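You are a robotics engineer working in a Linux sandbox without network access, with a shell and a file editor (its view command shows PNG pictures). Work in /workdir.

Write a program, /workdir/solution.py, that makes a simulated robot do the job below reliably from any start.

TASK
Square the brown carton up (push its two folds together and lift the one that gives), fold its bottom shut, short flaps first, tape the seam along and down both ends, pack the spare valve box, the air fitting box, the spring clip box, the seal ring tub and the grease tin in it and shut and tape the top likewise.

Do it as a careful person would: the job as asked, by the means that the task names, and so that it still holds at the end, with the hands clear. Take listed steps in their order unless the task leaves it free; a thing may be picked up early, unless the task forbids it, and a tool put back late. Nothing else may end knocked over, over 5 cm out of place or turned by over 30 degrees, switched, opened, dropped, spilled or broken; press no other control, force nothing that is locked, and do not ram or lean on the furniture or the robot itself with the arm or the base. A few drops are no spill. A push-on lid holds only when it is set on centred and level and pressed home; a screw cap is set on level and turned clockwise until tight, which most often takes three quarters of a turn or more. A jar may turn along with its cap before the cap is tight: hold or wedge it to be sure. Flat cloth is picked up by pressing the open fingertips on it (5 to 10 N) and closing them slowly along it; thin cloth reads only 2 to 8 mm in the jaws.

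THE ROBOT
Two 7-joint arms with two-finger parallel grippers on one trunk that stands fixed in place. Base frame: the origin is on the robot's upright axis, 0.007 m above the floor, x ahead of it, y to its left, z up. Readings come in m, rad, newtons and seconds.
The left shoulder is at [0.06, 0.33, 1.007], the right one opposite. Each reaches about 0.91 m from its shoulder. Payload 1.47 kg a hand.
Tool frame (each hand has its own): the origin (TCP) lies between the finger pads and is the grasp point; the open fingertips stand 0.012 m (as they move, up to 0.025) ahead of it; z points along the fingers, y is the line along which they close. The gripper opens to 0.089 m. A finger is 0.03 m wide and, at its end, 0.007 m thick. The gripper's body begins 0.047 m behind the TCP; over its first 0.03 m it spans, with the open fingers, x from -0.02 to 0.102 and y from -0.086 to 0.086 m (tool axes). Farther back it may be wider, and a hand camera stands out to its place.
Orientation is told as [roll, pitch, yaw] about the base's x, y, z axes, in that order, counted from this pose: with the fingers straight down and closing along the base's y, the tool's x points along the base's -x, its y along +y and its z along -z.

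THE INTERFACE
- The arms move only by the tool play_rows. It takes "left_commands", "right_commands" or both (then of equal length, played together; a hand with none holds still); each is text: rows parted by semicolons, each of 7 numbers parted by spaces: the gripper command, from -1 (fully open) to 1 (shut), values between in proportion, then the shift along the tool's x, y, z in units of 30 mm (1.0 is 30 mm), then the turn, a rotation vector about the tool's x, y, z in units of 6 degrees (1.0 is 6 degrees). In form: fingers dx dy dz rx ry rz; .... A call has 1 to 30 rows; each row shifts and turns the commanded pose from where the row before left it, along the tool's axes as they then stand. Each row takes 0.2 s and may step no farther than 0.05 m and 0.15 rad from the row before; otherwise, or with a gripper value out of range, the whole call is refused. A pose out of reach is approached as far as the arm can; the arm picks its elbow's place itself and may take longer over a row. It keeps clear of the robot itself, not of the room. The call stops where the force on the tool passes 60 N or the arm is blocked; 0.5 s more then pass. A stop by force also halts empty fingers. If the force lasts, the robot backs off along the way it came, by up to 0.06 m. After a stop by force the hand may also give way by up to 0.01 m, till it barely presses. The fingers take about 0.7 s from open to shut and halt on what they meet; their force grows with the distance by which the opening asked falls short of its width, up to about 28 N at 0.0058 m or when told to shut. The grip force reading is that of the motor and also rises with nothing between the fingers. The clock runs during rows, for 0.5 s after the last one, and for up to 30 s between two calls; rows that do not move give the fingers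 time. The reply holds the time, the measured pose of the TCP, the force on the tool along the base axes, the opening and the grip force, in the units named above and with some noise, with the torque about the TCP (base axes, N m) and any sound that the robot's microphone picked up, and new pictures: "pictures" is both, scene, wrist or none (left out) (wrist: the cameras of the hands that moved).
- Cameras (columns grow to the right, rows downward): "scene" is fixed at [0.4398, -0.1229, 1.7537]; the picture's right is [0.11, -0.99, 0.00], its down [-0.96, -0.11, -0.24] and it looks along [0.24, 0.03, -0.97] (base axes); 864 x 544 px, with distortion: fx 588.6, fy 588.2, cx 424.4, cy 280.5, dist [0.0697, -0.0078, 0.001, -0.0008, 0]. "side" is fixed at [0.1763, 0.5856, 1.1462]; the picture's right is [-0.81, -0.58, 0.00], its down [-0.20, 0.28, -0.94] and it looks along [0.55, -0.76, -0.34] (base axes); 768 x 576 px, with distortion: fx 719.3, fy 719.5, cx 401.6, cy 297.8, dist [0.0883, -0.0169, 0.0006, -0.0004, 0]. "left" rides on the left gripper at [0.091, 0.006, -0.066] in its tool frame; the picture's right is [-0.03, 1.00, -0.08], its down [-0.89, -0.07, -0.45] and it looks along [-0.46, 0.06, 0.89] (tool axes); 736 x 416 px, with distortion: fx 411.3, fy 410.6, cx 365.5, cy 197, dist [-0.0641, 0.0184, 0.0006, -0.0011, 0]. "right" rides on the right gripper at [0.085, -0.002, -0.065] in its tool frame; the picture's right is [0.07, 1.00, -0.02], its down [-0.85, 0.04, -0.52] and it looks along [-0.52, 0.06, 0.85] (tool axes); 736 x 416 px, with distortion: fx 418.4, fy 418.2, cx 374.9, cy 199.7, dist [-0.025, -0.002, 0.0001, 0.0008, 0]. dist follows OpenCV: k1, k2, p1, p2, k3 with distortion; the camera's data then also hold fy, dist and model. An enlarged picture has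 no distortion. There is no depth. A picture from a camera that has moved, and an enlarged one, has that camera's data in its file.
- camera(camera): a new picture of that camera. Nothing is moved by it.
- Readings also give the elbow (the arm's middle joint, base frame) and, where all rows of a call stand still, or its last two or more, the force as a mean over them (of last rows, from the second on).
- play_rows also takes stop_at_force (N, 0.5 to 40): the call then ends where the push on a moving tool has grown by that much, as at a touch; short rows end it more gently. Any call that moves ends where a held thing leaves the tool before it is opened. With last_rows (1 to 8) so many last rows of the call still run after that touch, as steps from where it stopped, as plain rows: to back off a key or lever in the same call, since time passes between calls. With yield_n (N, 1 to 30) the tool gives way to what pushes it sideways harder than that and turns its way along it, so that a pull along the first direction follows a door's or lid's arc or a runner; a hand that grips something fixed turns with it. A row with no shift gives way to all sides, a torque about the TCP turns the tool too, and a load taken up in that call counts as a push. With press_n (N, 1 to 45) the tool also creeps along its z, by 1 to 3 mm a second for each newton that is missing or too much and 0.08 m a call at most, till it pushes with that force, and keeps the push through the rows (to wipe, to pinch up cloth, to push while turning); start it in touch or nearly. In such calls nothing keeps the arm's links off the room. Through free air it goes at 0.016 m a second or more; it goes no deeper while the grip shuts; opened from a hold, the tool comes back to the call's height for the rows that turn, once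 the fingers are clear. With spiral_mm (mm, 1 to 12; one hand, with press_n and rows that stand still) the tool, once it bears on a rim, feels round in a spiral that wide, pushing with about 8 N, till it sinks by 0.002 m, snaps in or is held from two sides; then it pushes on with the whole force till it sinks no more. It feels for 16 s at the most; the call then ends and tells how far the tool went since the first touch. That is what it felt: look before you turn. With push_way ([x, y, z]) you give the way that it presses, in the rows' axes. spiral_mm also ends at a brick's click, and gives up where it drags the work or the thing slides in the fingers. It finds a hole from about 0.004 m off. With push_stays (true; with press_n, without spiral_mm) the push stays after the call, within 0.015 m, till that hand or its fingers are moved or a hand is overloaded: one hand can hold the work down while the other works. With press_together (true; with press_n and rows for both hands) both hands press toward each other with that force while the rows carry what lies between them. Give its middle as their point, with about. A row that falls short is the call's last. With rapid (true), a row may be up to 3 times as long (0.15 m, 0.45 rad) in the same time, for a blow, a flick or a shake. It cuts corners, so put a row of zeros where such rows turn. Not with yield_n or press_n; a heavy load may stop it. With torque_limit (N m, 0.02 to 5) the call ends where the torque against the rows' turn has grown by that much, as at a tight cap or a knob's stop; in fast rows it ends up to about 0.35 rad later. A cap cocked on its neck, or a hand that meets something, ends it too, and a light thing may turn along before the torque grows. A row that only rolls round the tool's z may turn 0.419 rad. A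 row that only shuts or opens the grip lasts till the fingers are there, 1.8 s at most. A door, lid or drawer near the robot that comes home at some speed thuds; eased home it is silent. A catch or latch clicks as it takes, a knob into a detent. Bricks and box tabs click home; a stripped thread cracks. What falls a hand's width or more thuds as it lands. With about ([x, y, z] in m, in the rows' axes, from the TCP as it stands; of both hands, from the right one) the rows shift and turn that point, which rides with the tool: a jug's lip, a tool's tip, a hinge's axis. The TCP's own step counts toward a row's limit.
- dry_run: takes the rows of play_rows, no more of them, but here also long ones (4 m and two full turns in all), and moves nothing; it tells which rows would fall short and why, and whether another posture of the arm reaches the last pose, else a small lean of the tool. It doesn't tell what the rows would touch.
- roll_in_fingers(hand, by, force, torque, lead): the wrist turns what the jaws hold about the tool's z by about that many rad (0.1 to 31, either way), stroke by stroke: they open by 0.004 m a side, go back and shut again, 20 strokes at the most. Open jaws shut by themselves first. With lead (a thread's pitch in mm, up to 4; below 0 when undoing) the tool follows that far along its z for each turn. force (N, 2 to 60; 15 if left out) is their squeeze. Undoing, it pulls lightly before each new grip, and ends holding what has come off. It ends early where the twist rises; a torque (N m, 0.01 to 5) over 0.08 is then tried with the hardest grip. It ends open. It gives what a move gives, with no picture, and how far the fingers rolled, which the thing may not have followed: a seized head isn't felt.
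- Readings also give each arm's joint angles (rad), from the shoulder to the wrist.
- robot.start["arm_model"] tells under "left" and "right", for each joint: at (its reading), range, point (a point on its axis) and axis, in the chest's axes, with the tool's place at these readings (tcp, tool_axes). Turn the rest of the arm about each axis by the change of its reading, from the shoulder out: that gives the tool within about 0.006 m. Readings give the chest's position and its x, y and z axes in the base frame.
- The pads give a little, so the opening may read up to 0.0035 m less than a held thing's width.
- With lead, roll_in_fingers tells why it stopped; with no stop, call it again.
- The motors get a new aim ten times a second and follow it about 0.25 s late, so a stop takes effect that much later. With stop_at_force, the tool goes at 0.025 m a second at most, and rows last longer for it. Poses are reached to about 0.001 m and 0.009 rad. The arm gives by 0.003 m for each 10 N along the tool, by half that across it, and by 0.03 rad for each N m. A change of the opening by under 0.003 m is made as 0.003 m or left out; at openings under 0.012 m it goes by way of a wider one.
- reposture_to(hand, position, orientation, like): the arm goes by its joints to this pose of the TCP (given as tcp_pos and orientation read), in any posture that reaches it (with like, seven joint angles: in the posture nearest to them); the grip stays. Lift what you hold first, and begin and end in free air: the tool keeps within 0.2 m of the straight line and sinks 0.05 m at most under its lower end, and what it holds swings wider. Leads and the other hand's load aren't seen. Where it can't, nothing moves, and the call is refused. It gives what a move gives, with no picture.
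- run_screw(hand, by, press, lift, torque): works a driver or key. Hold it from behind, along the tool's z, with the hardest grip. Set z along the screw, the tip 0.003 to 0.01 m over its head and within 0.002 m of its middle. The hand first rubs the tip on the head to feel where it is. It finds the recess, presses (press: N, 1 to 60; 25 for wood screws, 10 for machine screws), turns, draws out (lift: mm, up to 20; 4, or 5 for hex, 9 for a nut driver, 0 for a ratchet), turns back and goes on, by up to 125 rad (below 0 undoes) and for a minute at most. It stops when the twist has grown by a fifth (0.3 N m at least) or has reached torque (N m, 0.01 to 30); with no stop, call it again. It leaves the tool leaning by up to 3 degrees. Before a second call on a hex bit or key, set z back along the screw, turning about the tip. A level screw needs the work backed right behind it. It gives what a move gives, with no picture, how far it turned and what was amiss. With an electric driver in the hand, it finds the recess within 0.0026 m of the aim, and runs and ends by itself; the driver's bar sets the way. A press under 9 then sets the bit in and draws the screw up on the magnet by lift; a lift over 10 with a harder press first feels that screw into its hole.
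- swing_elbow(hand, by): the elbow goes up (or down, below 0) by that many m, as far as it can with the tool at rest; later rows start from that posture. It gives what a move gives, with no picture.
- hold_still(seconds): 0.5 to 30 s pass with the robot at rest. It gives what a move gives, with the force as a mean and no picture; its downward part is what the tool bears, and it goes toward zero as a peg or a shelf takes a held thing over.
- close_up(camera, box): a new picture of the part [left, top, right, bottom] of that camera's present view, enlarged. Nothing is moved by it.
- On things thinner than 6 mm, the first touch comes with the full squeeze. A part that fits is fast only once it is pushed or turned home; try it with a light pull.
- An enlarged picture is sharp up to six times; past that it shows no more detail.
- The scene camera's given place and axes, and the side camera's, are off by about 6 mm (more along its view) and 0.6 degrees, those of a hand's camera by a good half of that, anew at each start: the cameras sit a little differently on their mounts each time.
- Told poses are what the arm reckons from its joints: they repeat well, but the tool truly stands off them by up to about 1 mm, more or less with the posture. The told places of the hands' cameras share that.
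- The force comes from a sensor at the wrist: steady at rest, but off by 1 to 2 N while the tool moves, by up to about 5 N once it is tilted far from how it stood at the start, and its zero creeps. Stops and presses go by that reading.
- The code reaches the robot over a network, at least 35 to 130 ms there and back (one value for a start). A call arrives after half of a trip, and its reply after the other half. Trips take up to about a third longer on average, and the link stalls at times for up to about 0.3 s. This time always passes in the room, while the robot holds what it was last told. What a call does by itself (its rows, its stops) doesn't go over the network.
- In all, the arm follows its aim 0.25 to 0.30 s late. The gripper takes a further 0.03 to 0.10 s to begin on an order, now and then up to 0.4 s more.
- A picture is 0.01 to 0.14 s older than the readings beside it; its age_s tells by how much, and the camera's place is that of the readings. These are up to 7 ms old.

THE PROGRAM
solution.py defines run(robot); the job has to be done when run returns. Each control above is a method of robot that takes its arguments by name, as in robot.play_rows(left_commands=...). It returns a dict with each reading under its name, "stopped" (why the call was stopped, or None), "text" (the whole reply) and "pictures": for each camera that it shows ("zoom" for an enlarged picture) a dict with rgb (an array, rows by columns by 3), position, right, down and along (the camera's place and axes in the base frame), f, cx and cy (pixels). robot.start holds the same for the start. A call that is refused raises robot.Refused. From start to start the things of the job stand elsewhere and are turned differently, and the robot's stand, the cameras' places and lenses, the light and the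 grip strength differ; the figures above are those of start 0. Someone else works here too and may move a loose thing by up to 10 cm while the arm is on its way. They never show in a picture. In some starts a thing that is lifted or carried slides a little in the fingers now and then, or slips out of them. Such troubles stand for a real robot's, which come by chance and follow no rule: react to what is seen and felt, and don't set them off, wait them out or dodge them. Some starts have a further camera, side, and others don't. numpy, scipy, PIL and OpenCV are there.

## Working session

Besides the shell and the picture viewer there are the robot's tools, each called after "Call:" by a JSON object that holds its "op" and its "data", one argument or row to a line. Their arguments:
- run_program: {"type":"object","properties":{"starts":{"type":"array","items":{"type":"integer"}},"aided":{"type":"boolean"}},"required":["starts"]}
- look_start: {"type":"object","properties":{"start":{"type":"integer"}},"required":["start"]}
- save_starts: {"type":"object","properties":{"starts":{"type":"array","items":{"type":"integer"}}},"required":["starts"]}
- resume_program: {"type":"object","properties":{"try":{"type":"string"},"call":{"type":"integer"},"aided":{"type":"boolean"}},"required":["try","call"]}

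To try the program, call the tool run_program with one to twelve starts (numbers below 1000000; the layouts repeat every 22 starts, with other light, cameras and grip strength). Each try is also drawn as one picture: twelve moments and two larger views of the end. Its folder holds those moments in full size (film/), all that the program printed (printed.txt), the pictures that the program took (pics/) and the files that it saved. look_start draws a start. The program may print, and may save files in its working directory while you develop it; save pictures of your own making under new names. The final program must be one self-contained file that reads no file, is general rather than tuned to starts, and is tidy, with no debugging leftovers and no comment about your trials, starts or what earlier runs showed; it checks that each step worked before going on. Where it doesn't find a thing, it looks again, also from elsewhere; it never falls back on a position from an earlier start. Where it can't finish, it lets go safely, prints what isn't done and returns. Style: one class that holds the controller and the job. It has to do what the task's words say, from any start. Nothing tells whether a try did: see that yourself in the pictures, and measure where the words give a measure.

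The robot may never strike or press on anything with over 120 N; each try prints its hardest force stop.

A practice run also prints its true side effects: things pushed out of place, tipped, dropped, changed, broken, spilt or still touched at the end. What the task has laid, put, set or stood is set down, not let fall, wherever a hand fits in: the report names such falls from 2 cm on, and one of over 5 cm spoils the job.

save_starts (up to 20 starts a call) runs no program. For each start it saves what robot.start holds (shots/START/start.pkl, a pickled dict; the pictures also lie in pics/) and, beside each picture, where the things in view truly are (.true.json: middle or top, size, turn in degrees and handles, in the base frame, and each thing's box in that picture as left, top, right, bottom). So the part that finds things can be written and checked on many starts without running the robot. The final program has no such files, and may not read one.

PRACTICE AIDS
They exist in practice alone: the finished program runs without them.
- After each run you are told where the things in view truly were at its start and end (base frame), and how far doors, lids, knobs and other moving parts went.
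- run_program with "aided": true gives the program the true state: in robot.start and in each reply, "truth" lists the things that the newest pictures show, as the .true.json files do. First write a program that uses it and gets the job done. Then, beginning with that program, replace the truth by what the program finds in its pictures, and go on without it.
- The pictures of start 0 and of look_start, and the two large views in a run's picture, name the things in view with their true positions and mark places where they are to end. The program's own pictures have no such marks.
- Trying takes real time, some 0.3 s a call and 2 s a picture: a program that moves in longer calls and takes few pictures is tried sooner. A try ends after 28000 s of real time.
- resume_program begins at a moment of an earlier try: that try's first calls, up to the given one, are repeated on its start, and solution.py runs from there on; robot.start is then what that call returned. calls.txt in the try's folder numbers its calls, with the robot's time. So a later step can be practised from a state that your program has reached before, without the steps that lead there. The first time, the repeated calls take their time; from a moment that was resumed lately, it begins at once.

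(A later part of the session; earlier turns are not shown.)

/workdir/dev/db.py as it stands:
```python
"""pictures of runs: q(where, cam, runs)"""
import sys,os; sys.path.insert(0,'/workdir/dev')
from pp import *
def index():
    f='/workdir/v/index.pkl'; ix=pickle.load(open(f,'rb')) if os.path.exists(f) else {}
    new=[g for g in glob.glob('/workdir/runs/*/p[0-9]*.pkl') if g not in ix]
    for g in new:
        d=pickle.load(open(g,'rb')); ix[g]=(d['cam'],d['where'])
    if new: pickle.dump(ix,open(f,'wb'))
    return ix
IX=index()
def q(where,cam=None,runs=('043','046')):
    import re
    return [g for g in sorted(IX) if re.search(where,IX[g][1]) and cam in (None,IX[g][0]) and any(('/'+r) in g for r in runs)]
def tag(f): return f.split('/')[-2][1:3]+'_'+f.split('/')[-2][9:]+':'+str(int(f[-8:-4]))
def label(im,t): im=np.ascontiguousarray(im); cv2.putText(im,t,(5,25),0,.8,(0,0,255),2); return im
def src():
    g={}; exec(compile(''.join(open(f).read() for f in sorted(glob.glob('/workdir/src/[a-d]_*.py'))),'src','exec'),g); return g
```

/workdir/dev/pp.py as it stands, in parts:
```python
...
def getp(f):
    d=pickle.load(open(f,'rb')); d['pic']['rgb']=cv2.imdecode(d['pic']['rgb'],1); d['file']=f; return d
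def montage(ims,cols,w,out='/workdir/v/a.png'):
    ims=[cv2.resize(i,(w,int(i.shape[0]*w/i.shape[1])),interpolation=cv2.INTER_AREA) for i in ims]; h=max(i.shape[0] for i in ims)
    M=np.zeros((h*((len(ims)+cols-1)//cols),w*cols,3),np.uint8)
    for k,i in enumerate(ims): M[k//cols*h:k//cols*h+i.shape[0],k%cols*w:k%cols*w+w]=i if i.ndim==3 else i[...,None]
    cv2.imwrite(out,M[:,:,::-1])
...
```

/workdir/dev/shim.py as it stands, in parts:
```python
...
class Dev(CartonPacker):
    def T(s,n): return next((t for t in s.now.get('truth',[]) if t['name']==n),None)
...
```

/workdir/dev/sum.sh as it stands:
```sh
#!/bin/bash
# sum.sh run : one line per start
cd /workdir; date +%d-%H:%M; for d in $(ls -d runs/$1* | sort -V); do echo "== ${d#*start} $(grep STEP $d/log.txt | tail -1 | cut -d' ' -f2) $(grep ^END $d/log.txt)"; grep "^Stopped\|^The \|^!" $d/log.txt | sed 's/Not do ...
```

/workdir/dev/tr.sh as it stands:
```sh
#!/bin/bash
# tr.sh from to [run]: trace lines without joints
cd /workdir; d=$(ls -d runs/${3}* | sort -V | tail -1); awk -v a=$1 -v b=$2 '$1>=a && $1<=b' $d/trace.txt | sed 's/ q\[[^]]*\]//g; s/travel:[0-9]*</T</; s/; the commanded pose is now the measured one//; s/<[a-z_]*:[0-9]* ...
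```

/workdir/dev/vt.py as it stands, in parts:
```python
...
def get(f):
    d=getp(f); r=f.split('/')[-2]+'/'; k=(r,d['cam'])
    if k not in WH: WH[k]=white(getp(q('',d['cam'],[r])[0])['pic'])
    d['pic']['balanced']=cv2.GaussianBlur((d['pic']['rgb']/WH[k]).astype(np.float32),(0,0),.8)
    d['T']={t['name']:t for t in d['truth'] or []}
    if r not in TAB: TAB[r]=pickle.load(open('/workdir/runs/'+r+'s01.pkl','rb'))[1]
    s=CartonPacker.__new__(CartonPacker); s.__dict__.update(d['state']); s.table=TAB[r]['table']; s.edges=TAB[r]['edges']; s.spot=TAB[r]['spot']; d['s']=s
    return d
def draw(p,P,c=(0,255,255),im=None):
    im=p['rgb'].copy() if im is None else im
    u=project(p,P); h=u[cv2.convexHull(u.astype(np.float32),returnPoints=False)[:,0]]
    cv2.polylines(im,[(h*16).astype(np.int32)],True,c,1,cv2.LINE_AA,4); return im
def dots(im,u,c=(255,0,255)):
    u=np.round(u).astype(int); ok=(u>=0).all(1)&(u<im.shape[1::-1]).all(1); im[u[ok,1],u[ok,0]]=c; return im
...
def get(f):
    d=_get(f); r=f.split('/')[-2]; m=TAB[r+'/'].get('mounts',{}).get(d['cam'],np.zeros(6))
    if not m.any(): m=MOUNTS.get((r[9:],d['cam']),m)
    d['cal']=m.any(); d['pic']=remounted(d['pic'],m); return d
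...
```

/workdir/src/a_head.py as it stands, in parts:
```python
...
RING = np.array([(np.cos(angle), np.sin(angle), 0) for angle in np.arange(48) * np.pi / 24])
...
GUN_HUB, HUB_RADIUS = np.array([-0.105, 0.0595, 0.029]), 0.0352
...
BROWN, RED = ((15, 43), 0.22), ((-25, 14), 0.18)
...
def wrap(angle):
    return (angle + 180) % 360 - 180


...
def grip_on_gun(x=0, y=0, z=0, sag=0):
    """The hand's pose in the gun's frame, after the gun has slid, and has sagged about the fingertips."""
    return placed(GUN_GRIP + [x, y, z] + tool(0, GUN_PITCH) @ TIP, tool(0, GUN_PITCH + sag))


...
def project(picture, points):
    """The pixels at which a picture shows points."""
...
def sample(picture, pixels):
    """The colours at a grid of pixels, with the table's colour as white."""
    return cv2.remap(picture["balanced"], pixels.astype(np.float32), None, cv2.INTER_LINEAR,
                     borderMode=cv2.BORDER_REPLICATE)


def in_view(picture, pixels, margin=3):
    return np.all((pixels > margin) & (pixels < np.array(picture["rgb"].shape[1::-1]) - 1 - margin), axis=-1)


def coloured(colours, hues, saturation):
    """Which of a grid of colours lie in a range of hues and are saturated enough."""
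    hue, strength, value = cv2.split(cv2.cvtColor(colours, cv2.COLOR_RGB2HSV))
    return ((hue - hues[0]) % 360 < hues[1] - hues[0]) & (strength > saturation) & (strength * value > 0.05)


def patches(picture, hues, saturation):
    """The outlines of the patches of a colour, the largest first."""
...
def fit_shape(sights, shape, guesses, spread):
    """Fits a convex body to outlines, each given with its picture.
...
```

Call:
{"op": "run_program", "data": {
  "starts": [131,128,129,132,133,135,137,138],
  "aided": true
}}

```text
start 131: the program ran to its end; ended at 826 s after 431 calls; force stops 1, the hardest at 60 N; side effects: none; picture: runs/051_start131/film.png
truly, at the start (base frame, m): brown carton middle [0.648, -0.148, 0.768], turned -73.0 degrees; spare valve box middle [0.602, 0.223, 0.784], turned -33.0 degrees; brown carton inside top [0.606, -0.161, 0.855], turned -73.0 degrees; air fitting box middle [0.606, 0.088, 0.782], turned -83.0 degrees; spring clip box middle [0.729, 0.058, 0.78], turned 135.0 degrees; seal ring tub middle [0.723, 0.229, 0.787], turned 143.0 degrees; grease tin middle [0.773, 0.165, 0.783], turned -178.0 degrees; brown carton left bottom flap middle [0.552, -0.141, 0.775], turned to 0.0 degrees (shut 90.0, open 0.0); brown carton front bottom flap middle [0.559, -0.175, 0.768], turned to 0.0 degrees (shut 90.0, open 0.0); brown carton back bottom flap middle [0.607, -0.338, 0.778], turned to 0.0 degrees (shut 90.0, open 0.0); brown carton left wall middle [0.638, -0.115, 0.775], turned to 2.0 degrees (shut 90.0, open 0.0); brown carton right bottom flap middle [0.621, -0.371, 0.771], turned to -0.0 degrees (shut 90.0, open 0.0); brown carton back wall middle [0.697, -0.311, 0.778], turned to 178.0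 degrees (shut 90.0, open 0.0); brown carton right wall middle [0.707, -0.345, 0.771], turned to 2.0 degrees (shut 90.0, open 0.0); brown carton left top flap middle [0.725, -0.089, 0.775], turned to 0.0 degrees (shut 90.0, open 0.0); brown carton front top flap middle [0.738, -0.122, 0.768], turned to 0.0 degrees (shut 90.0, open 0.0)
truly, at the end (base frame, m): brown carton middle [0.66, -0.013, 0.819], turned -30.0 degrees; brown carton inside top [0.616, -0.088, 0.774], turned -30.0 degrees; air fitting box middle [0.69, -0.096, 0.789], turned 4.0 degrees; seal ring tub middle [0.613, -0.079, 0.791], turned 153.0 degrees; grease tin middle [0.561, -0.043, 0.791], turned 130.0 degrees
truly, parts that move: brown carton left bottom flap turns from 90 (shut) to 0 (open) degrees: 0 at the start, 0 to 98.9 on the way, 89.7 at the end; brown carton front bottom flap turns from 90 (shut) to 0 (open) degrees: 0 at the start, -0.5 to 90.3 on the way, 90 at the end; brown carton back bottom flap turns from 90 (shut) to 0 (open) degrees: 0 at the start, -0.3 to 90.3 on the way, 90 at the end; brown carton left wall turns from 90 (shut) to 0 (open) degrees: 2 at the start, 2 to 109.9 on the way, 89.4 at the end; brown carton right bottom flap turns from 90 (shut) to 0 (open) degrees: -0 at the start, -0 to 95.7 on the way, 89.7 at the end; brown carton back wall turns from 90 (shut) to 0 (open) degrees: 178 at the start, 45 to 178 on the way, 90.6 at the end; brown carton right wall turns from 90 (shut) to 0 (open) degrees: 2 at the start, 2 to 135 on the way, 89.4 at the end; brown carton left top flap turns from 90 (shut) to 0 (open) degrees: 0 at the start, 0 to 99.7 on the way, 87.9 at the end

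start 128: the program ran to its end; ended at 906 s after 489 calls; force stops 0; side effects: none; picture: runs/051_start128/film.png
truly, at the start (base frame, m): brown carton middle [0.652, -0.19, 0.768], turned -106.0 degrees; spare valve box middle [0.539, 0.107, 0.786], turned -127.0 degrees; brown carton inside top [0.609, -0.177, 0.855], turned -106.0 degrees; air fitting box middle [0.623, 0.179, 0.784], turned -42.0 degrees; spring clip box middle [0.688, 0.011, 0.782], turned -163.0 degrees; seal ring tub middle [0.759, 0.164, 0.787], turned 33.0 degrees; grease tin middle [0.661, 0.091, 0.782], turned -179.0 degrees; brown carton back bottom flap middle [0.514, -0.326, 0.778], turned to 0.0 degrees (shut 90.0, open 0.0); brown carton right bottom flap middle [0.507, -0.361, 0.771], turned to -0.0 degrees (shut 90.0, open 0.0); brown carton left bottom flap middle [0.575, -0.131, 0.775], turned to 0.0 degrees (shut 90.0, open 0.0); brown carton front bottom flap middle [0.562, -0.163, 0.768], turned to 0.0 degrees (shut 90.0, open 0.0); brown carton back wall middle [0.604, -0.353, 0.778], turned to 178.0 degrees (shut 90.0, open 0.0); brown carton right wall middle [0.594, -0.387, 0.771], turned to 2.0 degrees (shut 90.0, open 0.0); brown carton left wall middle [0.661, -0.156, 0.775], turned to 2.0 degrees (shut 90.0, open 0.0)
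truly, at the end (base frame, m): brown carton middle [0.659, -0.015, 0.819], turned -30.0 degrees; air fitting box middle [0.69, -0.095, 0.791], turned 4.0 degrees; grease tin middle [0.562, -0.042, 0.789], turned 140.0 degrees
truly, parts that move: brown carton back bottom flap turns from 90 (shut) to 0 (open) degrees: 0 at the start, -0.1 to 90.3 on the way, 90 at the end; brown carton right bottom flap turns from 90 (shut) to 0 (open) degrees: -0 at the start, -0 to 97.1 on the way, 89.7 at the end; brown carton left bottom flap turns from 90 (shut) to 0 (open) degrees: 0 at the start, 0 to 100.2 on the way, 89.7 at the end; brown carton front bottom flap turns from 90 (shut) to 0 (open) degrees: 0 at the start, -1.5 to 90.3 on the way, 90 at the end; brown carton back wall turns from 90 (shut) to 0 (open) degrees: 178 at the start, 45.4 to 178 on the way, 90.5 at the end; brown carton right wall turns from 90 (shut) to 0 (open) degrees: 2 at the start, 2 to 134.6 on the way, 89.5 at the end; brown carton left wall turns from 90 (shut) to 0 (open) degrees: 2 at the start, 2 to 103.5 on the way, 89.5 at the end; brown carton right top flap turns from 90 (shut) to 0 (open) degrees: -0 at the start, -0 to 96.9 on the way, 90 at the end

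start 129: the program ran to its end; ended at 910 s after 478 calls; force stops 0; side effects: none; picture: runs/051_start129/film.png
truly, at the start (base frame, m): brown carton middle [0.682, -0.193, 0.764], turned -80.0 degrees; spare valve box middle [0.714, 0.118, 0.78], turned 176.0 degrees; brown carton inside top [0.639, -0.201, 0.851], turned -80.0 degrees; air fitting box middle [0.825, 0.074, 0.778], turned -5.0 degrees; spring clip box middle [0.603, 0.19, 0.776], turned 164.0 degrees; seal ring tub middle [0.546, 0.092, 0.783], turned -87.0 degrees; grease tin middle [0.714, 0.199, 0.777], turned 174.0 degrees; brown carton left bottom flap middle [0.588, -0.175, 0.771], turned to 0.0 degrees (shut 90.0, open 0.0); brown carton front bottom flap middle [0.59, -0.21, 0.764], turned to 0.0 degrees (shut 90.0, open 0.0); brown carton back bottom flap middle [0.621, -0.377, 0.774], turned to 0.0 degrees (shut 90.0, open 0.0); brown carton left wall middle [0.676, -0.158, 0.771], turned to 2.0 degrees (shut 90.0, open 0.0); brown carton right bottom flap middle [0.631, -0.411, 0.767], turned to -0.0 degrees (shut 90.0, open 0.0); brown carton back wall middle [0.713, -0.36, 0.774], turned to 178.0 degrees (shut 90.0, open 0.0); brown carton right wall middle [0.719, -0.395, 0.767], turned to 2.0 degrees (shut 90.0, open 0.0); brown carton left top flap middle [0.765, -0.142, 0.771], turned to 0.0 degrees (shut 90.0, open 0.0)
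truly, at the end (base frame, m): brown carton middle [0.69, 0.023, 0.814], turned -29.0 degrees; spare valve box middle [0.563, -0.073, 0.787], turned 145.0 degrees; brown carton inside top [0.648, -0.053, 0.77], turned -29.0 degrees; air fitting box middle [0.719, -0.056, 0.785], turned 5.0 degrees; spring clip box middle [0.66, -0.128, 0.783], turned 154.0 degrees; seal ring tub middle [0.642, -0.04, 0.786], turned -13.0 degrees; grease tin middle [0.59, -0.003, 0.784], turned 48.0 degrees
truly, parts that move: brown carton left bottom flap turns from 90 (shut) to 0 (open) degrees: 0 at the start, 0 to 99 on the way, 89.7 at the end; brown carton front bottom flap turns from 90 (shut) to 0 (open) degrees: 0 at the start, -0.6 to 90.3 on the way, 90 at the end; brown carton back bottom flap turns from 90 (shut) to 0 (open) degrees: 0 at the start, 0 to 90.3 on the way, 90 at the end; brown carton left wall turns from 90 (shut) to 0 (open) degrees: 2 at the start, 2 to 103.5 on the way, 89.3 at the end; brown carton right bottom flap turns from 90 (shut) to 0 (open) degrees: -0 at the start, -0.1 to 99.6 on the way, 89.7 at the end; brown carton back wall turns from 90 (shut) to 0 (open) degrees: 178 at the start, 45 to 178 on the way, 90.7 at the end; brown carton right wall turns from 90 (shut) to 0 (open) degrees: 2 at the start, 2 to 135 on the way, 89.3 at the end; brown carton left top flap turns from 90 (shut) to 0 (open) degrees: 0 at the start, 0 to 102 on the way, 90 at the end

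start 132: the program ran to its end; ended at 916 s after 472 calls; force stops 0; side effects: none; picture: runs/051_start132/film.png
truly, at the start (base frame, m): brown carton middle [0.663, -0.14, 0.755], turned -93.0 degrees; spare valve box middle [0.867, 0.066, 0.772], turned 9.0 degrees; brown carton inside top [0.618, -0.138, 0.841], turned -93.0 degrees; air fitting box middle [0.684, 0.23, 0.77], turned -161.0 degrees; spring clip box middle [0.73, 0.094, 0.768], turned 33.0 degrees; seal ring tub middle [0.617, 0.053, 0.773], turned -44.0 degrees; grease tin middle [0.535, 0.214, 0.769], turned -116.0 degrees; brown carton front bottom flap middle [0.569, -0.135, 0.755], turned to 0.0 degrees (shut 90.0, open 0.0); brown carton left bottom flap middle [0.575, -0.1, 0.761], turned to 0.0 degrees (shut 90.0, open 0.0); brown carton back bottom flap middle [0.56, -0.305, 0.764], turned to 0.0 degrees (shut 90.0, open 0.0); brown carton right bottom flap middle [0.562, -0.34, 0.758], turned to -0.0 degrees (shut 90.0, open 0.0); brown carton left wall middle [0.664, -0.105, 0.761], turned to 2.0 degrees (shut 90.0, open 0.0); brown carton back wall middle [0.654, -0.31, 0.764], turned to 178.0 degrees (shut 90.0, open 0.0); brown carton right wall middle [0.652, -0.345, 0.758], turned to 2.0 degrees (shut 90.0, open 0.0); brown carton left top flap middle [0.754, -0.11, 0.761], turned to 0.0 degrees (shut 90.0, open 0.0); brown carton front top flap middle [0.756, -0.145, 0.755], turned to 0.0 degrees (shut 90.0, open 0.0)
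truly, at the end (base frame, m): brown carton middle [0.659, -0.021, 0.805], turned -30.0 degrees; air fitting box middle [0.688, -0.101, 0.777], turned -177.0 degrees; grease tin middle [0.561, -0.047, 0.776], turned -166.0 degrees
truly, parts that move: brown carton front bottom flap turns from 90 (shut) to 0 (open) degrees: 0 at the start, -0.1 to 90.3 on the way, 90 at the end; brown carton left bottom flap turns from 90 (shut) to 0 (open) degrees: 0 at the start, 0 to 100.2 on the way, 89.7 at the end; brown carton back bottom flap turns from 90 (shut) to 0 (open) degrees: 0 at the start, 0 to 90.3 on the way, 90 at the end; brown carton right bottom flap turns from 90 (shut) to 0 (open) degrees: -0 at the start, -0 to 98.9 on the way, 89.7 at the end; brown carton left wall turns from 90 (shut) to 0 (open) degrees: 2 at the start, 2 to 109.2 on the way, 89.4 at the end; brown carton back wall turns from 90 (shut) to 0 (open) degrees: 178 at the start, 45.1 to 178 on the way, 90.6 at the end; brown carton right wall turns from 90 (shut) to 0 (open) degrees: 2 at the start, 2 to 134.9 on the way, 89.4 at the end; brown carton left top flap turns from 90 (shut) to 0 (open) degrees: 0 at the start, 0 to 99.8 on the way, 90 at the end

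start 133: the program ran to its end; ended at 899 s after 473 calls; force stops 0; side effects: none; picture: runs/051_start133/film.png
truly, at the start (base frame, m): brown carton middle [0.677, -0.207, 0.77], turned -86.0 degrees; spare valve box middle [0.874, 0.18, 0.786], turned -32.0 degrees; brown carton inside top [0.632, -0.21, 0.857], turned -86.0 degrees; air fitting box middle [0.596, 0.119, 0.784], turned 115.0 degrees; spring clip box middle [0.73, 0.128, 0.783], turned -167.0 degrees; seal ring tub middle [0.687, 0.294, 0.789], turned 78.0 degrees; grease tin middle [0.593, 0.012, 0.785], turned 86.0 degrees; brown carton left bottom flap middle [0.585, -0.178, 0.777], turned to 0.0 degrees (shut 90.0, open 0.0); brown carton front bottom flap middle [0.583, -0.213, 0.77], turned to -0.0 degrees (shut 90.0, open 0.0); brown carton back bottom flap middle [0.595, -0.382, 0.78], turned to 0.0 degrees (shut 90.0, open 0.0); brown carton right bottom flap middle [0.601, -0.417, 0.773], turned to -0.0 degrees (shut 90.0, open 0.0)
truly, at the end (base frame, m): brown carton middle [0.701, 0.024, 0.821], turned -31.0 degrees; spare valve box middle [0.573, -0.07, 0.793], turned -35.0 degrees; air fitting box middle [0.727, -0.057, 0.792], turned -177.0 degrees; spring clip box middle [0.664, -0.127, 0.79], turned 152.0 degrees; seal ring tub middle [0.65, -0.038, 0.793], turned 68.0 degrees; grease tin middle [0.6, 0.001, 0.792], turned 53.0 degrees
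truly, parts that move: brown carton left bottom flap turns from 90 (shut) to 0 (open) degrees: 0 at the start, 0 to 99.5 on the way, 89.7 at the end; brown carton front bottom flap turns from 90 (shut) to 0 (open) degrees: -0 at the start, -1.3 to 90.3 on the way, 90 at the end; brown carton back bottom flap turns from 90 (shut) to 0 (open) degrees: 0 at the start, 0 to 90.3 on the way, 90 at the end; brown carton right bottom flap turns from 90 (shut) to 0 (open) degrees: -0 at the start, -0 to 95.1 on the way, 89.7 at the end; brown carton back wall turns from 90 (shut) to 0 (open) degrees: 178 at the start, 45 to 178 on the way, 90.7 at the end; brown carton right wall turns from 90 (shut) to 0 (open) degrees: 2 at the start, 2 to 109.5 on the way, 89.3 at the end; brown carton right top flap turns from 90 (shut) to 0 (open) degrees: -0 at the start, -0 to 94.5 on the way, 90 at the end; brown carton back top flap turns from 90 (shut) to 0 (open) degrees: 0 at the start, 0 to 90.3 on the way, 90.2 at the end

start 135: the program ran to its end; ended at 885 s after 461 calls; force stops 0; side effects: none; picture: runs/051_start135/film.png
truly, at the start (base frame, m): brown carton middle [0.604, -0.178, 0.767], turned -80.0 degrees; spare valve box middle [0.744, 0.094, 0.784], turned 97.0 degrees; brown carton inside top [0.56, -0.186, 0.854], turned -80.0 degrees; air fitting box middle [0.654, 0.263, 0.782], turned 143.0 degrees; spring clip box middle [0.85, 0.013, 0.78], turned -87.0 degrees; seal ring tub middle [0.711, -0.014, 0.786], turned -29.0 degrees; grease tin middle [0.6, 0.112, 0.781], turned 72.0 degrees; brown carton back bottom flap middle [0.542, -0.362, 0.777], turned to 0.0 degrees (shut 90.0, open 0.0); brown carton back wall middle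 [0.634, -0.346, 0.777], turned to 178.0 degrees (shut 90.0, open 0.0); brown carton back top flap middle [0.726, -0.329, 0.777], turned to 0.0 degrees (shut 90.0, open 0.0); brown carton front bottom flap middle [0.511, -0.195, 0.767], turned to 0.0 degrees (shut 90.0, open 0.0); brown carton left bottom flap middle [0.509, -0.16, 0.774], turned to 0.0 degrees (shut 90.0, open 0.0); brown carton left wall middle [0.597, -0.144, 0.774], turned to 2.0 degrees (shut 90.0, open 0.0); brown carton front top flap middle [0.696, -0.162, 0.767], turned to 0.0 degrees (shut 90.0, open 0.0); brown carton left top flap middle [0.686, -0.128, 0.774], turned to 0.0 degrees (shut 90.0, open 0.0); red tape gun middle [0.727, -0.62, 0.794], turned 17.0 degrees
truly, at the end (base frame, m): brown carton middle [0.69, 0.027, 0.818], turned -29.0 degrees; spare valve box middle [0.558, -0.066, 0.791], turned 145.0 degrees; brown carton inside top [0.647, -0.049, 0.773], turned -29.0 degrees; air fitting box middle [0.72, -0.055, 0.789], turned -176.0 degrees; spring clip box middle [0.658, -0.125, 0.787], turned -26.0 degrees; seal ring tub middle [0.641, -0.039, 0.79], turned 15.0 degrees; grease tin middle [0.591, 0.001, 0.788], turned 32.0 degrees
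truly, parts that move: brown carton back bottom flap turns from 90 (shut) to 0 (open) degrees: 0 at the start, 0 to 90.3 on the way, 90 at the end; brown carton back wall turns from 90 (shut) to 0 (open) degrees: 178 at the start, 45 to 178 on the way, 90.4 at the end; brown carton back top flap turns from 90 (shut) to 0 (open) degrees: 0 at the start, -0.3 to 90.3 on the way, 90.2 at the end; brown carton front bottom flap turns from 90 (shut) to 0 (open) degrees: 0 at the start, -1.5 to 90.3 on the way, 90 at the end; brown carton left bottom flap turns from 90 (shut) to 0 (open) degrees: 0 at the start, 0 to 99.2 on the way, 89.7 at the end; brown carton left wall turns from 90 (shut) to 0 (open) degrees: 2 at the start, 2 to 135 on the way, 89.6 at the end; brown carton front top flap turns from 90 (shut) to 0 (open) degrees: 0 at the start, -0.8 to 90.3 on the way, 90.3 at the end; brown carton left top flap turns from 90 (shut) to 0 (open) degrees: 0 at the start, 0 to 99 on the way, 90 at the end

start 137: the program ran to its end; ended at 833 s after 445 calls; force stops 0; side effects: none; picture: runs/051_start137/film.png
truly, at the start (base frame, m): brown carton middle [0.663, -0.175, 0.756], turned -91.0 degrees; spare valve box middle [0.772, 0.034, 0.773], turned -79.0 degrees; brown carton inside top [0.619, -0.174, 0.842], turned -91.0 degrees; air fitting box middle [0.633, 0.183, 0.771], turned 152.0 degrees; spring clip box middle [0.743, 0.247, 0.769], turned 14.0 degrees; seal ring tub middle [0.865, 0.065, 0.774], turned -72.0 degrees; grease tin middle [0.669, 0.041, 0.771], turned 139.0 degrees; brown carton back bottom flap middle [0.565, -0.343, 0.765], turned to 0.0 degrees (shut 90.0, open 0.0); brown carton front bottom flap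 middle [0.569, -0.173, 0.756], turned to 0.0 degrees (shut 90.0, open 0.0); brown carton left bottom flap middle [0.574, -0.138, 0.762], turned to 0.0 degrees (shut 90.0, open 0.0); brown carton right bottom flap middle [0.568, -0.378, 0.759], turned to -0.0 degrees (shut 90.0, open 0.0); brown carton back wall middle [0.659, -0.345, 0.765], turned to 178.0 degrees (shut 90.0, open 0.0); brown carton left wall middle [0.664, -0.14, 0.762], turned to 2.0 degrees (shut 90.0, open 0.0)
truly, at the end (base frame, m): brown carton middle [0.734, 0.024, 0.806], turned -31.0 degrees; spare valve box middle [0.608, -0.07, 0.78], turned -35.0 degrees; brown carton inside top [0.69, -0.051, 0.762], turned -31.0 degrees; air fitting box middle [0.763, -0.055, 0.778], turned -177.0 degrees; spring clip box middle [0.699, -0.126, 0.776], turned -27.0 degrees; seal ring tub middle [0.685, -0.039, 0.778], turned -38.0 degrees; grease tin middle [0.635, -0.002, 0.778], turned 101.0 degrees
truly, parts that move: brown carton back bottom flap turns from 90 (shut) to 0 (open) degrees: 0 at the start, 0 to 90.3 on the way, 90 at the end; brown carton front bottom flap turns from 90 (shut) to 0 (open) degrees: 0 at the start, -1 to 90.3 on the way, 90 at the end; brown carton left bottom flap turns from 90 (shut) to 0 (open) degrees: 0 at the start, 0 to 99.7 on the way, 89.7 at the end; brown carton right bottom flap turns from 90 (shut) to 0 (open) degrees: -0 at the start, -0 to 95.9 on the way, 89.7 at the end; brown carton back wall turns from 90 (shut) to 0 (open) degrees: 178 at the start, 45 to 178 on the way, 90.8 at the end; brown carton left wall turns from 90 (shut) to 0 (open) degrees: 2 at the start, 2 to 135 on the way, 89.2 at the end; brown carton right wall turns from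 90 (shut) to 0 (open) degrees: 2 at the start, 2 to 93.3 on the way, 89.2 at the end; brown carton right top flap turns from 90 (shut) to 0 (open) degrees: -0 at the start, -0 to 95 on the way, 90 at the end

start 138: the program ran to its end; ended at 907 s after 496 calls; force stops 0; side effects: grease tin was let fall 4 cm into its place; picture: runs/051_start138/film.png
truly, at the start (base frame, m): brown carton middle [0.625, -0.194, 0.76], turned -90.0 degrees; spare valve box middle [0.842, 0.072, 0.777], turned 94.0 degrees; brown carton inside top [0.58, -0.194, 0.846], turned -90.0 degrees; air fitting box middle [0.707, 0.04, 0.775], turned -87.0 degrees; spring clip box middle [0.549, 0.004, 0.773], turned -69.0 degrees; seal ring tub middle [0.748, 0.195, 0.777], turned -81.0 degrees; grease tin middle [0.588, 0.253, 0.774], turned -77.0 degrees; brown carton left bottom flap middle [0.535, -0.16, 0.767], turned to 0.0 degrees (shut 90.0, open 0.0); brown carton front bottom flap middle [0.531, -0.195, 0.76], turned to 0.0 degrees (shut 90.0, open 0.0); brown carton back bottom flap middle [0.532, -0.365, 0.769], turned to 0.0 degrees (shut 90.0, open 0.0); brown carton left wall middle [0.625, -0.159, 0.767], turned to 2.0 degrees (shut 90.0, open 0.0); brown carton right bottom flap middle [0.536, -0.4, 0.763], turned to -0.0 degrees (shut 90.0, open 0.0); brown carton back wall middle [0.626, -0.364, 0.769], turned to 178.0 degrees (shut 90.0, open 0.0); brown carton right wall middle [0.626, -0.399, 0.763], turned to 2.0 degrees (shut 90.0, open 0.0); brown carton left top flap middle [0.715, -0.158, 0.767], turned to 0.0 degrees (shut 90.0, open 0.0); brown carton front top flap middle [0.719, -0.193, 0.76], turned to 0.0 degrees (shut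 90.0, open 0.0)
truly, at the end (base frame, m): brown carton middle [0.653, -0.017, 0.81], turned -28.0 degrees
truly, parts that move: brown carton left bottom flap turns from 90 (shut) to 0 (open) degrees: 0 at the start, 0 to 99.3 on the way, 89.7 at the end; brown carton front bottom flap turns from 90 (shut) to 0 (open) degrees: 0 at the start, -2.1 to 90.3 on the way, 90 at the end; brown carton back bottom flap turns from 90 (shut) to 0 (open) degrees: 0 at the start, 0 to 90.3 on the way, 90 at the end; brown carton left wall turns from 90 (shut) to 0 (open) degrees: 2 at the start, 2 to 109.7 on the way, 89.3 at the end; brown carton right bottom flap turns from 90 (shut) to 0 (open) degrees: -0 at the start, -0 to 95.3 on the way, 89.7 at the end; brown carton back wall turns from 90 (shut) to 0 (open) degrees: 178 at the start, 45 to 178 on the way, 90.7 at the end; brown carton right wall turns from 90 (shut) to 0 (open) degrees: 2 at the start, 2 to 135 on the way, 89.3 at the end; brown carton left top flap turns from 90 (shut) to 0 (open) degrees: 0 at the start, 0 to 101.1 on the way, 90 at the end
```

```bash
cd /workdir; dev/sum.sh 051; grep -H "leant\|passed its" runs/051*/trace.txt | sed 's/ q\[[^]]*\]//g; s/runs.//; s/.trace.txt//; s/| hardest.*//' | cut -c1-220; for d in runs/051*; do echo "${d: -3} $(grep ' sleeve' $d/log.txt | awk '{printf "%s ",$3}') | $(grep 'tape False' $d/log.txt | wc -l) $(grep -c 'drag' $d/trace.txt)"; done; grep "set_down\|sweep.*TOUCH" runs/051_start138/trace.txt | sed 's/ q\[[^]]*\]//g; s/<[a-z_]*:[0-9]*<[a-z_]*:[0-9]*//' | grep -v fingers | tail -7; grep "look_for_items.*pack.* left$\|look_at_carton.*pack.* right$" runs/051_start138/trace.txt
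```

```text
04-17:55
== 128 9 END 489 t 906
! 82 what the left hand held has slipped out park:1024<put_aside:967<<genexpr>:941
! 357 what the left hand held has slipped out put_in:1532<pack_item:1502<pack:1488
== 129 9 END 478 t 910
! 80 an item was not felt between the fingers grip:1013<pick:996<put_aside:966
== 131 8 
! 419 the roller did not bear on the seam roll_on_seam:1421<lay_strip:1443<tape_seam:1468
Stopped: a move was stopped: stopped in row 1 (right hand): the force on the tool passed its limit at 60 N (the readings are from after the stop); the commanded pose is n
== 132 9 END 472 t 916
! 344 what the left hand held has slipped out pick:997<pack_item:1501<pack:1488
== 133 9 END 473 t 898
== 135 9 END 461 t 885
== 137 9 END 445 t 833
== 138 9 END 496 t 907
! 366 the fingers do not get round the air fitting box pick:995<pack_item:1501<pack:1488
051_start131:427 816 fingers:474<put_gun_back:1391<let_go:1594 r p[709 -514 815] F[-0.5 -0.2 -0.1] o42.8/0 stops so far: 1, the hardest at 60 N | stopped in row 1 (right hand): the force on the tool passed its limit at 6
128 3.4 1.5 1.6 32.8 92.1  | 0 0
129 1.3 0.7 1.8 33.7 93.7  | 0 0
131 1.8 -0.6 -1.2 36.8 87.9  | 0 5
132 -0.6 1.2 38.9 93.3  | 0 6
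133 4.5 1.4 1.5 38.7 93.9  | 0 0
135 3.2 0.8 32.4 88.8  | 0 6
137 -1.9 -0.8 37.6 94.5  | 0 0
138 0.8 1.3 39.5 92.9  | 0 10
109 176 set_down:1017 l p[713 125 796] F[-0.1 0.0 -2.8] o38.9/11  TOUCH
311 583 set_down:1017 l p[578 -76 804] F[0.3 -0.4 -3.4] o38.9/11  TOUCH
316 592 sweep:1554 l p[562 -86 813] F[1.7 0.6 -1.2] o0.0/23  TOUCH
334 623 set_down:1017 l p[634 -109 800] F[0.2 -0.4 -1.4] o44.9/10  TOUCH
355 660 set_down:1017 l p[604 -85 805] F[0.3 -0.1 -0.8] o46.8/24  TOUCH
387 712 set_down:1017 l p[668 -100 803] F[0.1 0.0 -1.7] o50.9/8  TOUCH
404 740 set_down:1017 l p[559 -48 837] F[1.7 1.0 -1.7] o51.6/28  TOUCH
292 550 look_for_items:730<pack:1487 left
321 601 look_for_items:730<pack:1487 left
344 639 look_for_items:730<pack:1487 left
361 668 look_for_items:730<pack:1487 left
374 686 look_for_items:730<pack:1487 left
393 722 look_for_items:730<pack:1487 left
411 753 look_at_carton:769<pack:1490 right
```

```bash
cd /workdir && tail -12 runs/051_start131/log.txt | cut -c1-150; dev/tr.sh 402 431 051_start131 | sed 's/stops so far[^|]*//' | cut -c1-170; python3 - <<'E'
import sys; sys.path.insert(0,'dev')
from vt import *
fs=[f for f in q('','right',['051_start131'])][-2:]+q('','scene',['051_start131'])[-1:]+q('','side',['051_start131'])[-1:]
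fs+=['/workdir/runs/051_start138/p%04d.pkl'%c for c in (393,411)]
montage([label(getp(f)['pic']['rgb'],tag(f)) for f in fs],2,736)
E
```

```text
STEP 6 pack call 260 t 508
  285 item err spring clip box [-3.6 3.6]
  371 carton 0.4 moved [1.3 1.1] 0.2 share 0.87 err [0.8 -0.4] 0.3
STEP 7 fold_shut call 371 t 710
STEP 8 tape_seam call 388 t 752
  391 carton 0.5 moved [-2.9 0.8] -0.5 share 0.83 err [-0.1 -0.5] -0.1
  393 gun ('[747 -499]', -5, 1)
  395 gun ('[746 -497]', -5, 1)
  399 inhand [0.8 -1.3 2.2 1.4]
  403 inhand [17.0 -5.4 0.3 32.5]
! 419 the roller did not bear on the seam roll_on_seam:1421<lay_strip:1443<tape_seam:1468
Stopped: a move was stopped: stopped in row 1 (right hand): the force on the tool passed its limit at 60 N (the readings are from after the stop); the
402 777 T l p[551 -50 894] F[-7.3 5.1 19.2] o0.0/20 r p[685 -293 1084] F[1.2 0.6 -5.2] o22.0/28 
403 777 measure_gun_in_hand:1355 right
404 779 hold_seam:1305 l p[551 -50 894] F[-9.2 6.7 21.4] o0.0/20 
405 782 lay_strip:1433<tape_seam:1468 l p[551 -50 894] F[-9.4 6.8 21.6] o0.0/20 r p[764 -164 1004] F[0.6 -0.1 -4.8] o22.0/28 
406 783 roll_on_wall:1397 l p[551 -50 894] F[-9.3 6.8 21.4] o0.0/20 r p[748 -154 1003] F[0.4 0.2 -4.8] o22.0/29 
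407 784 roll:1425 l p[551 -50 894] F[-9.4 6.9 21.5] o0.0/20 r p[740 -150 1004] F[3.6 -2.1 -4.6] o22.0/28 
408 785 roll:1425 l p[551 -50 894] F[-10.0 7.2 22.1] o0.0/20 r p[736 -148 1005] F[5.5 -2.9 -4.2] o22.0/28 
409 788 roll:1425 l p[551 -50 894] F[-8.8 6.5 21.0] o0.0/20 r p[701 -126 1066] F[0.6 -0.3 -4.9] o22.0/28 
410 789 roll:1425 l p[551 -50 894] F[-9.2 6.8 21.3] o0.0/20 r p[694 -122 1061] F[0.5 0.2 -4.8] o22.0/28 
411 790 roll:1425 l p[551 -50 894] F[-8.9 6.4 21.2] o0.0/20 r p[694 -121 1059] F[0.9 0.7 1.0] o22.0/27 
412 791 roll:1425 l p[551 -50 894] F[-9.0 6.5 21.1] o0.0/20 r p[664 -105 1055] F[0.6 -0.2 -1.7] o22.0/28 
413 792 roll:1425 l p[551 -50 894] F[-8.7 6.4 21.0] o0.0/21 r p[663 -104 1054] F[1.1 1.2 3.2] o22.0/28 
414 795 roll:1425 l p[551 -50 894] F[-8.6 6.4 21.2] o0.0/20 r p[620 -80 1049] F[0.6 0.5 -2.6] o22.0/28 
415 796 roll:1425 l p[551 -50 894] F[-8.5 6.1 21.1] o0.0/20 r p[621 -79 1049] F[0.8 1.9 3.0] o22.0/28 
416 799 lay_strip:1442<tape_seam:1468 l p[629 105 940] F[-0.5 -0.5 -0.6] o0.0/20 
417 801 roll:1425 r p[563 -48 1040] F[0.4 -2.2 -2.3] o22.0/28 
418 802 roll:1425 r p[563 -48 1034] F[-0.6 -2.2 -2.3] o22.0/28 
419 803 roll:1425 r p[563 -48 1030] F[-0.7 -2.4 -1.8] o22.0/27 
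420 803  scene
421 803  side
422 805 let_go:1591 r p[563 -47 1090] F[0.9 0.3 -5.2] o22.0/28 
423 806 let_go:1593 r p[533 -46 1169] F[0.7 0.1 -5.7] o22.0/28 
424 810 T r p[600 -501 1036] F[0.2 -0.3 -6.1] o22.0/28 
425 813 put_gun_back:1388<let_go:1594 r p[704 -513 821] F[0.3 -0.3 -5.1] o22.0/28 
426 815 put_gun_back:1389<let_go:1594 r p[707 -512 816] F[-1.6 -2.4 33.3] o22.0/28 
427 816 fingers:474 r p[709 -514 815] F[-0.5 -0.2 -0.1] o42.8/0 | stopped in row 1 (right hand): the force on the tool passed its limit at 60 N (the readings are f
428 819 let_go:1591 r p[700 -510 1097] F[-0.1 -0.6 -2.0] o49.6/0 
429 822 T r p[520 -470 1269] F[0.3 -0.1 -1.5] o49.6/0 
430 824 let_go:1591 l p[629 104 1100] F[0.0 -0.9 -0.7] o0.0/20 
431 826 T l p[520 240 1270] F[-0.8 -0.7 -0.6] o0.0/20 
```

View /workdir/v/a.png

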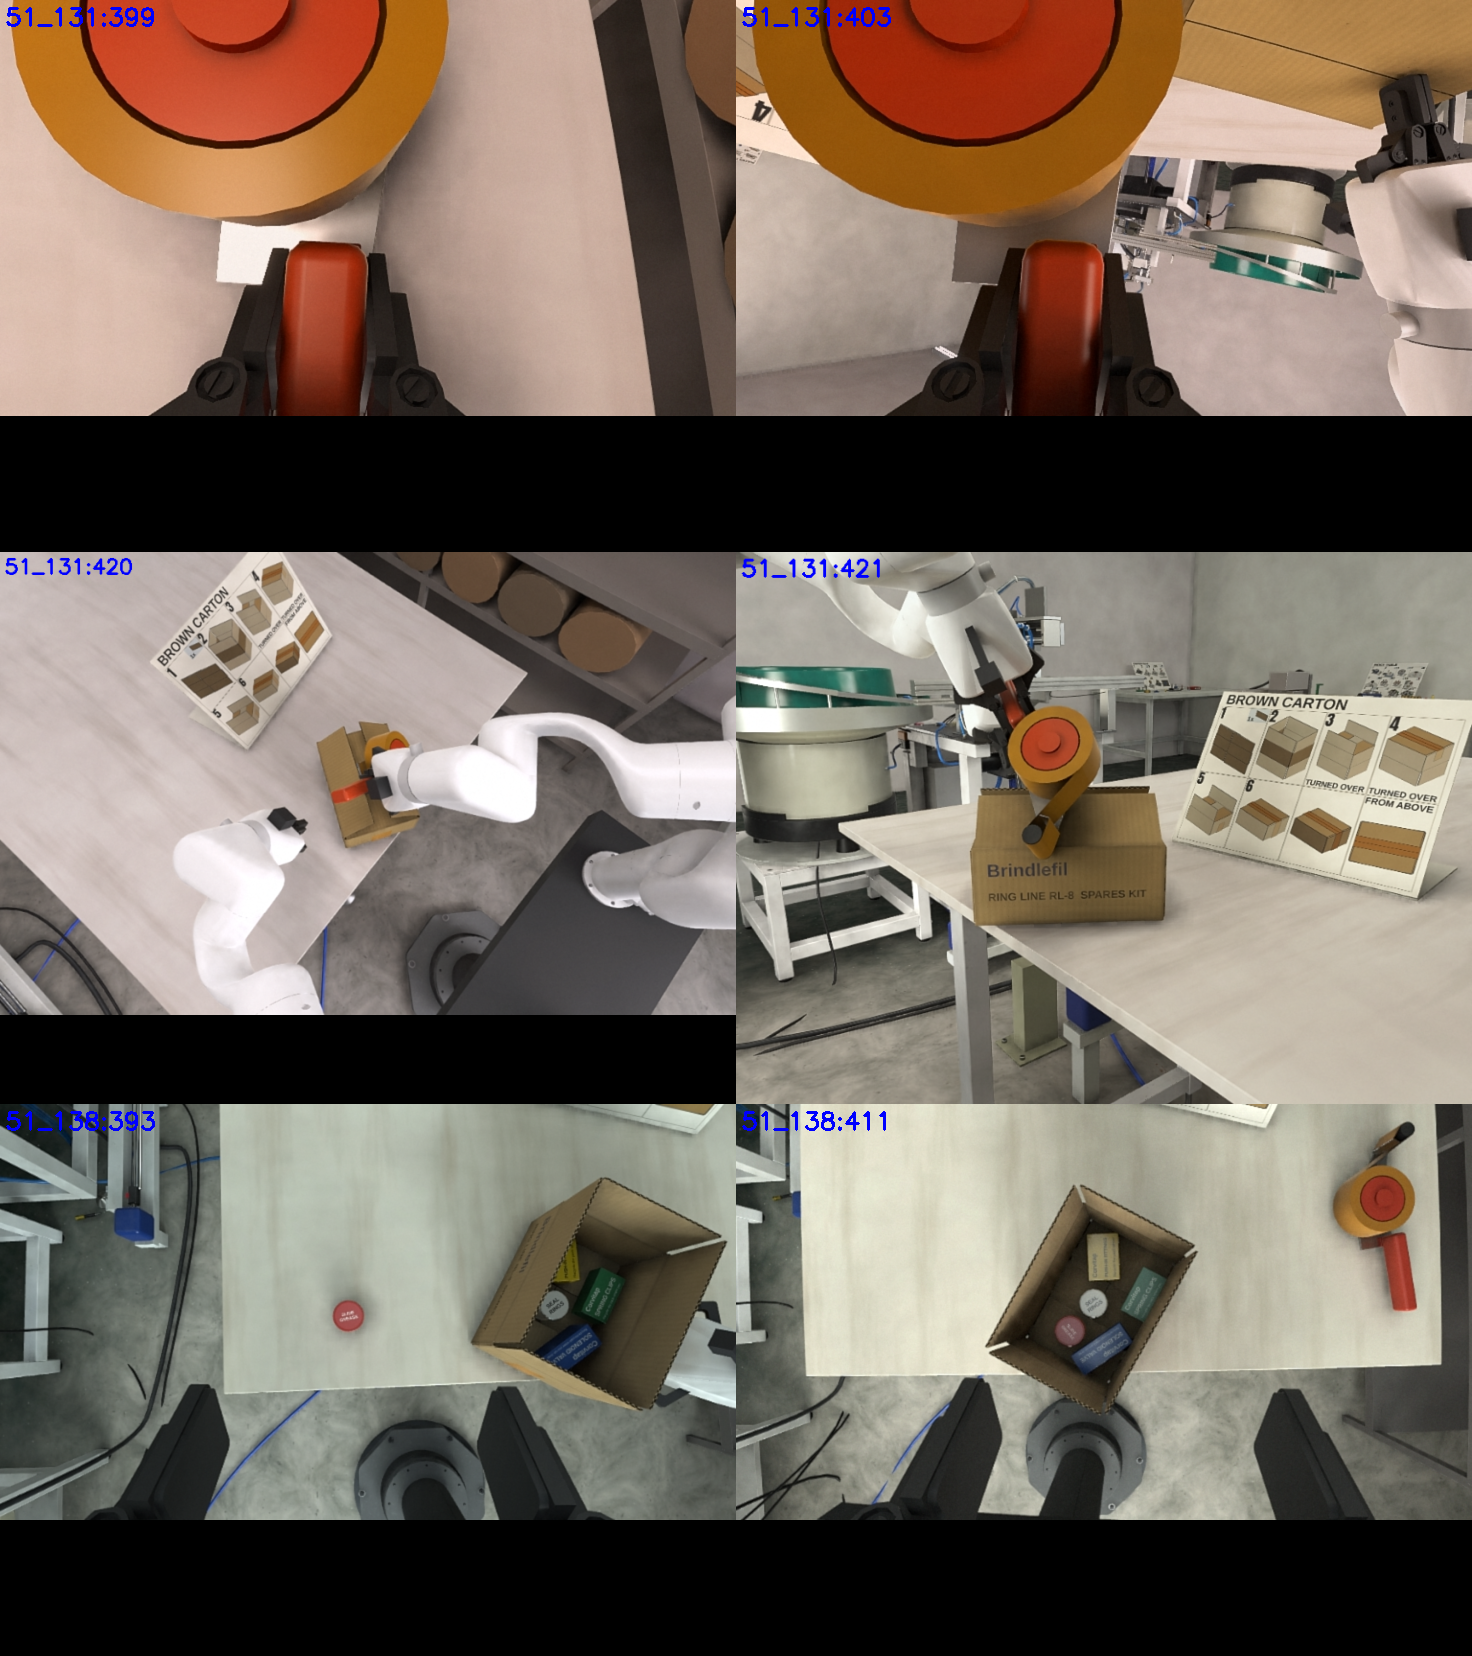

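```bash
cd /workdir && cat > dev/t23.py <<'E'
import sys; sys.path.insert(0,'dev')
from vt import *
fs=q('^take_gun|^measure_gun','right',['048','049','050','051']); R=[]; ims=[]
for f in fs:
    d=get(f); s=d['s']; p=d['pic']; pos,rot=d['pose']['right']; s.pose=lambda h:(pos,rot)
    def hub(*slip,r=HUB_RADIUS):
        place,axes=grip_on_gun(*slip); return pos+(GUN_HUB+r*RING-place)@axes@rot.T
    H=[]
    for r in (.024,.045):
        u=project(p,hub(0,0,0,4,r=r)); u=u[in_view(p,u)]; h=cv2.cvtColor(sample(p,u[None]),cv2.COLOR_RGB2HSV)[0]; H+=[np.median(wrap(h[:,0])),np.median(h[:,1])]
    O=patches(p,*RED)[:2]
    fits=[fit_shape([(p,o)],hub,[(0,0,0,4)],(0.005,0.002,0.0003,5)) for o in O]
    R.append((tag(f),*H,*[x[1] for x in fits],fits[0][0]))
    if '51_131:403' in tag(f):
        print(fits); im=p['rgb'].copy()
        for o,x in zip(O,fits): dots(im,o); draw(p,hub(*x[0]),im=im)
        ims+=[im,coloured(p['balanced'],*RED).astype(np.uint8)*255]
A=np.array([r[1:7] for r in R if len(r)==8]); print(len(A),len(R)); print(np.percentile(A,[0,2,10,50,90,98,100],axis=0).T)
print([(r[0],round(r[5],2),round(r[6],2)) for r in R if len(r)==8 and r[5]<r[6]+.15])
montage(ims,2,736)
E
python3 dev/t23.py; grep -h inhand runs/04[89]*/log.txt runs/05*/log.txt | sed 's/.*\[//; s/\]//' | python3 -c "
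import sys,numpy as np
A=np.loadtxt(sys.stdin); print(np.percentile(A,[0,1,5,50,95,99,100],axis=0).T.round(1))"
```

```text
[(array([ 0.02, -0.01,  0.  , 32.54]), np.float64(0.5379268218625078)), (array([  0.01,   0.02,  -0.  , -17.57]), np.float64(0.05071780561833346))]
135 135
[[-8.1  -6.76 -4.95  3.05  9.27 13.21 14.14]
 [ 0.46  0.49  0.53  0.64  0.75  0.81  0.93]
 [23.7  25.4  26.71 31.45 35.11 37.32 37.89]
 [ 0.46  0.49  0.52  0.66  0.76  0.82  0.91]
 [ 0.33  0.36  0.4   0.52  0.65  0.71  0.72]
 [ 0.02  0.02  0.02  0.02  0.04  0.06  0.09]]
[]
[[-2.2 -2.  -1.3  0.5  2.4  3.3 17. ]
 [-5.4 -1.3 -0.9  0.2  1.7  2.4  2.5]
 [-1.3 -0.8 -0.4  1.9  4.6  5.6  5.8]
 [-3.1 -2.2 -0.9  1.7  9.2 12.8 32.5]]
```

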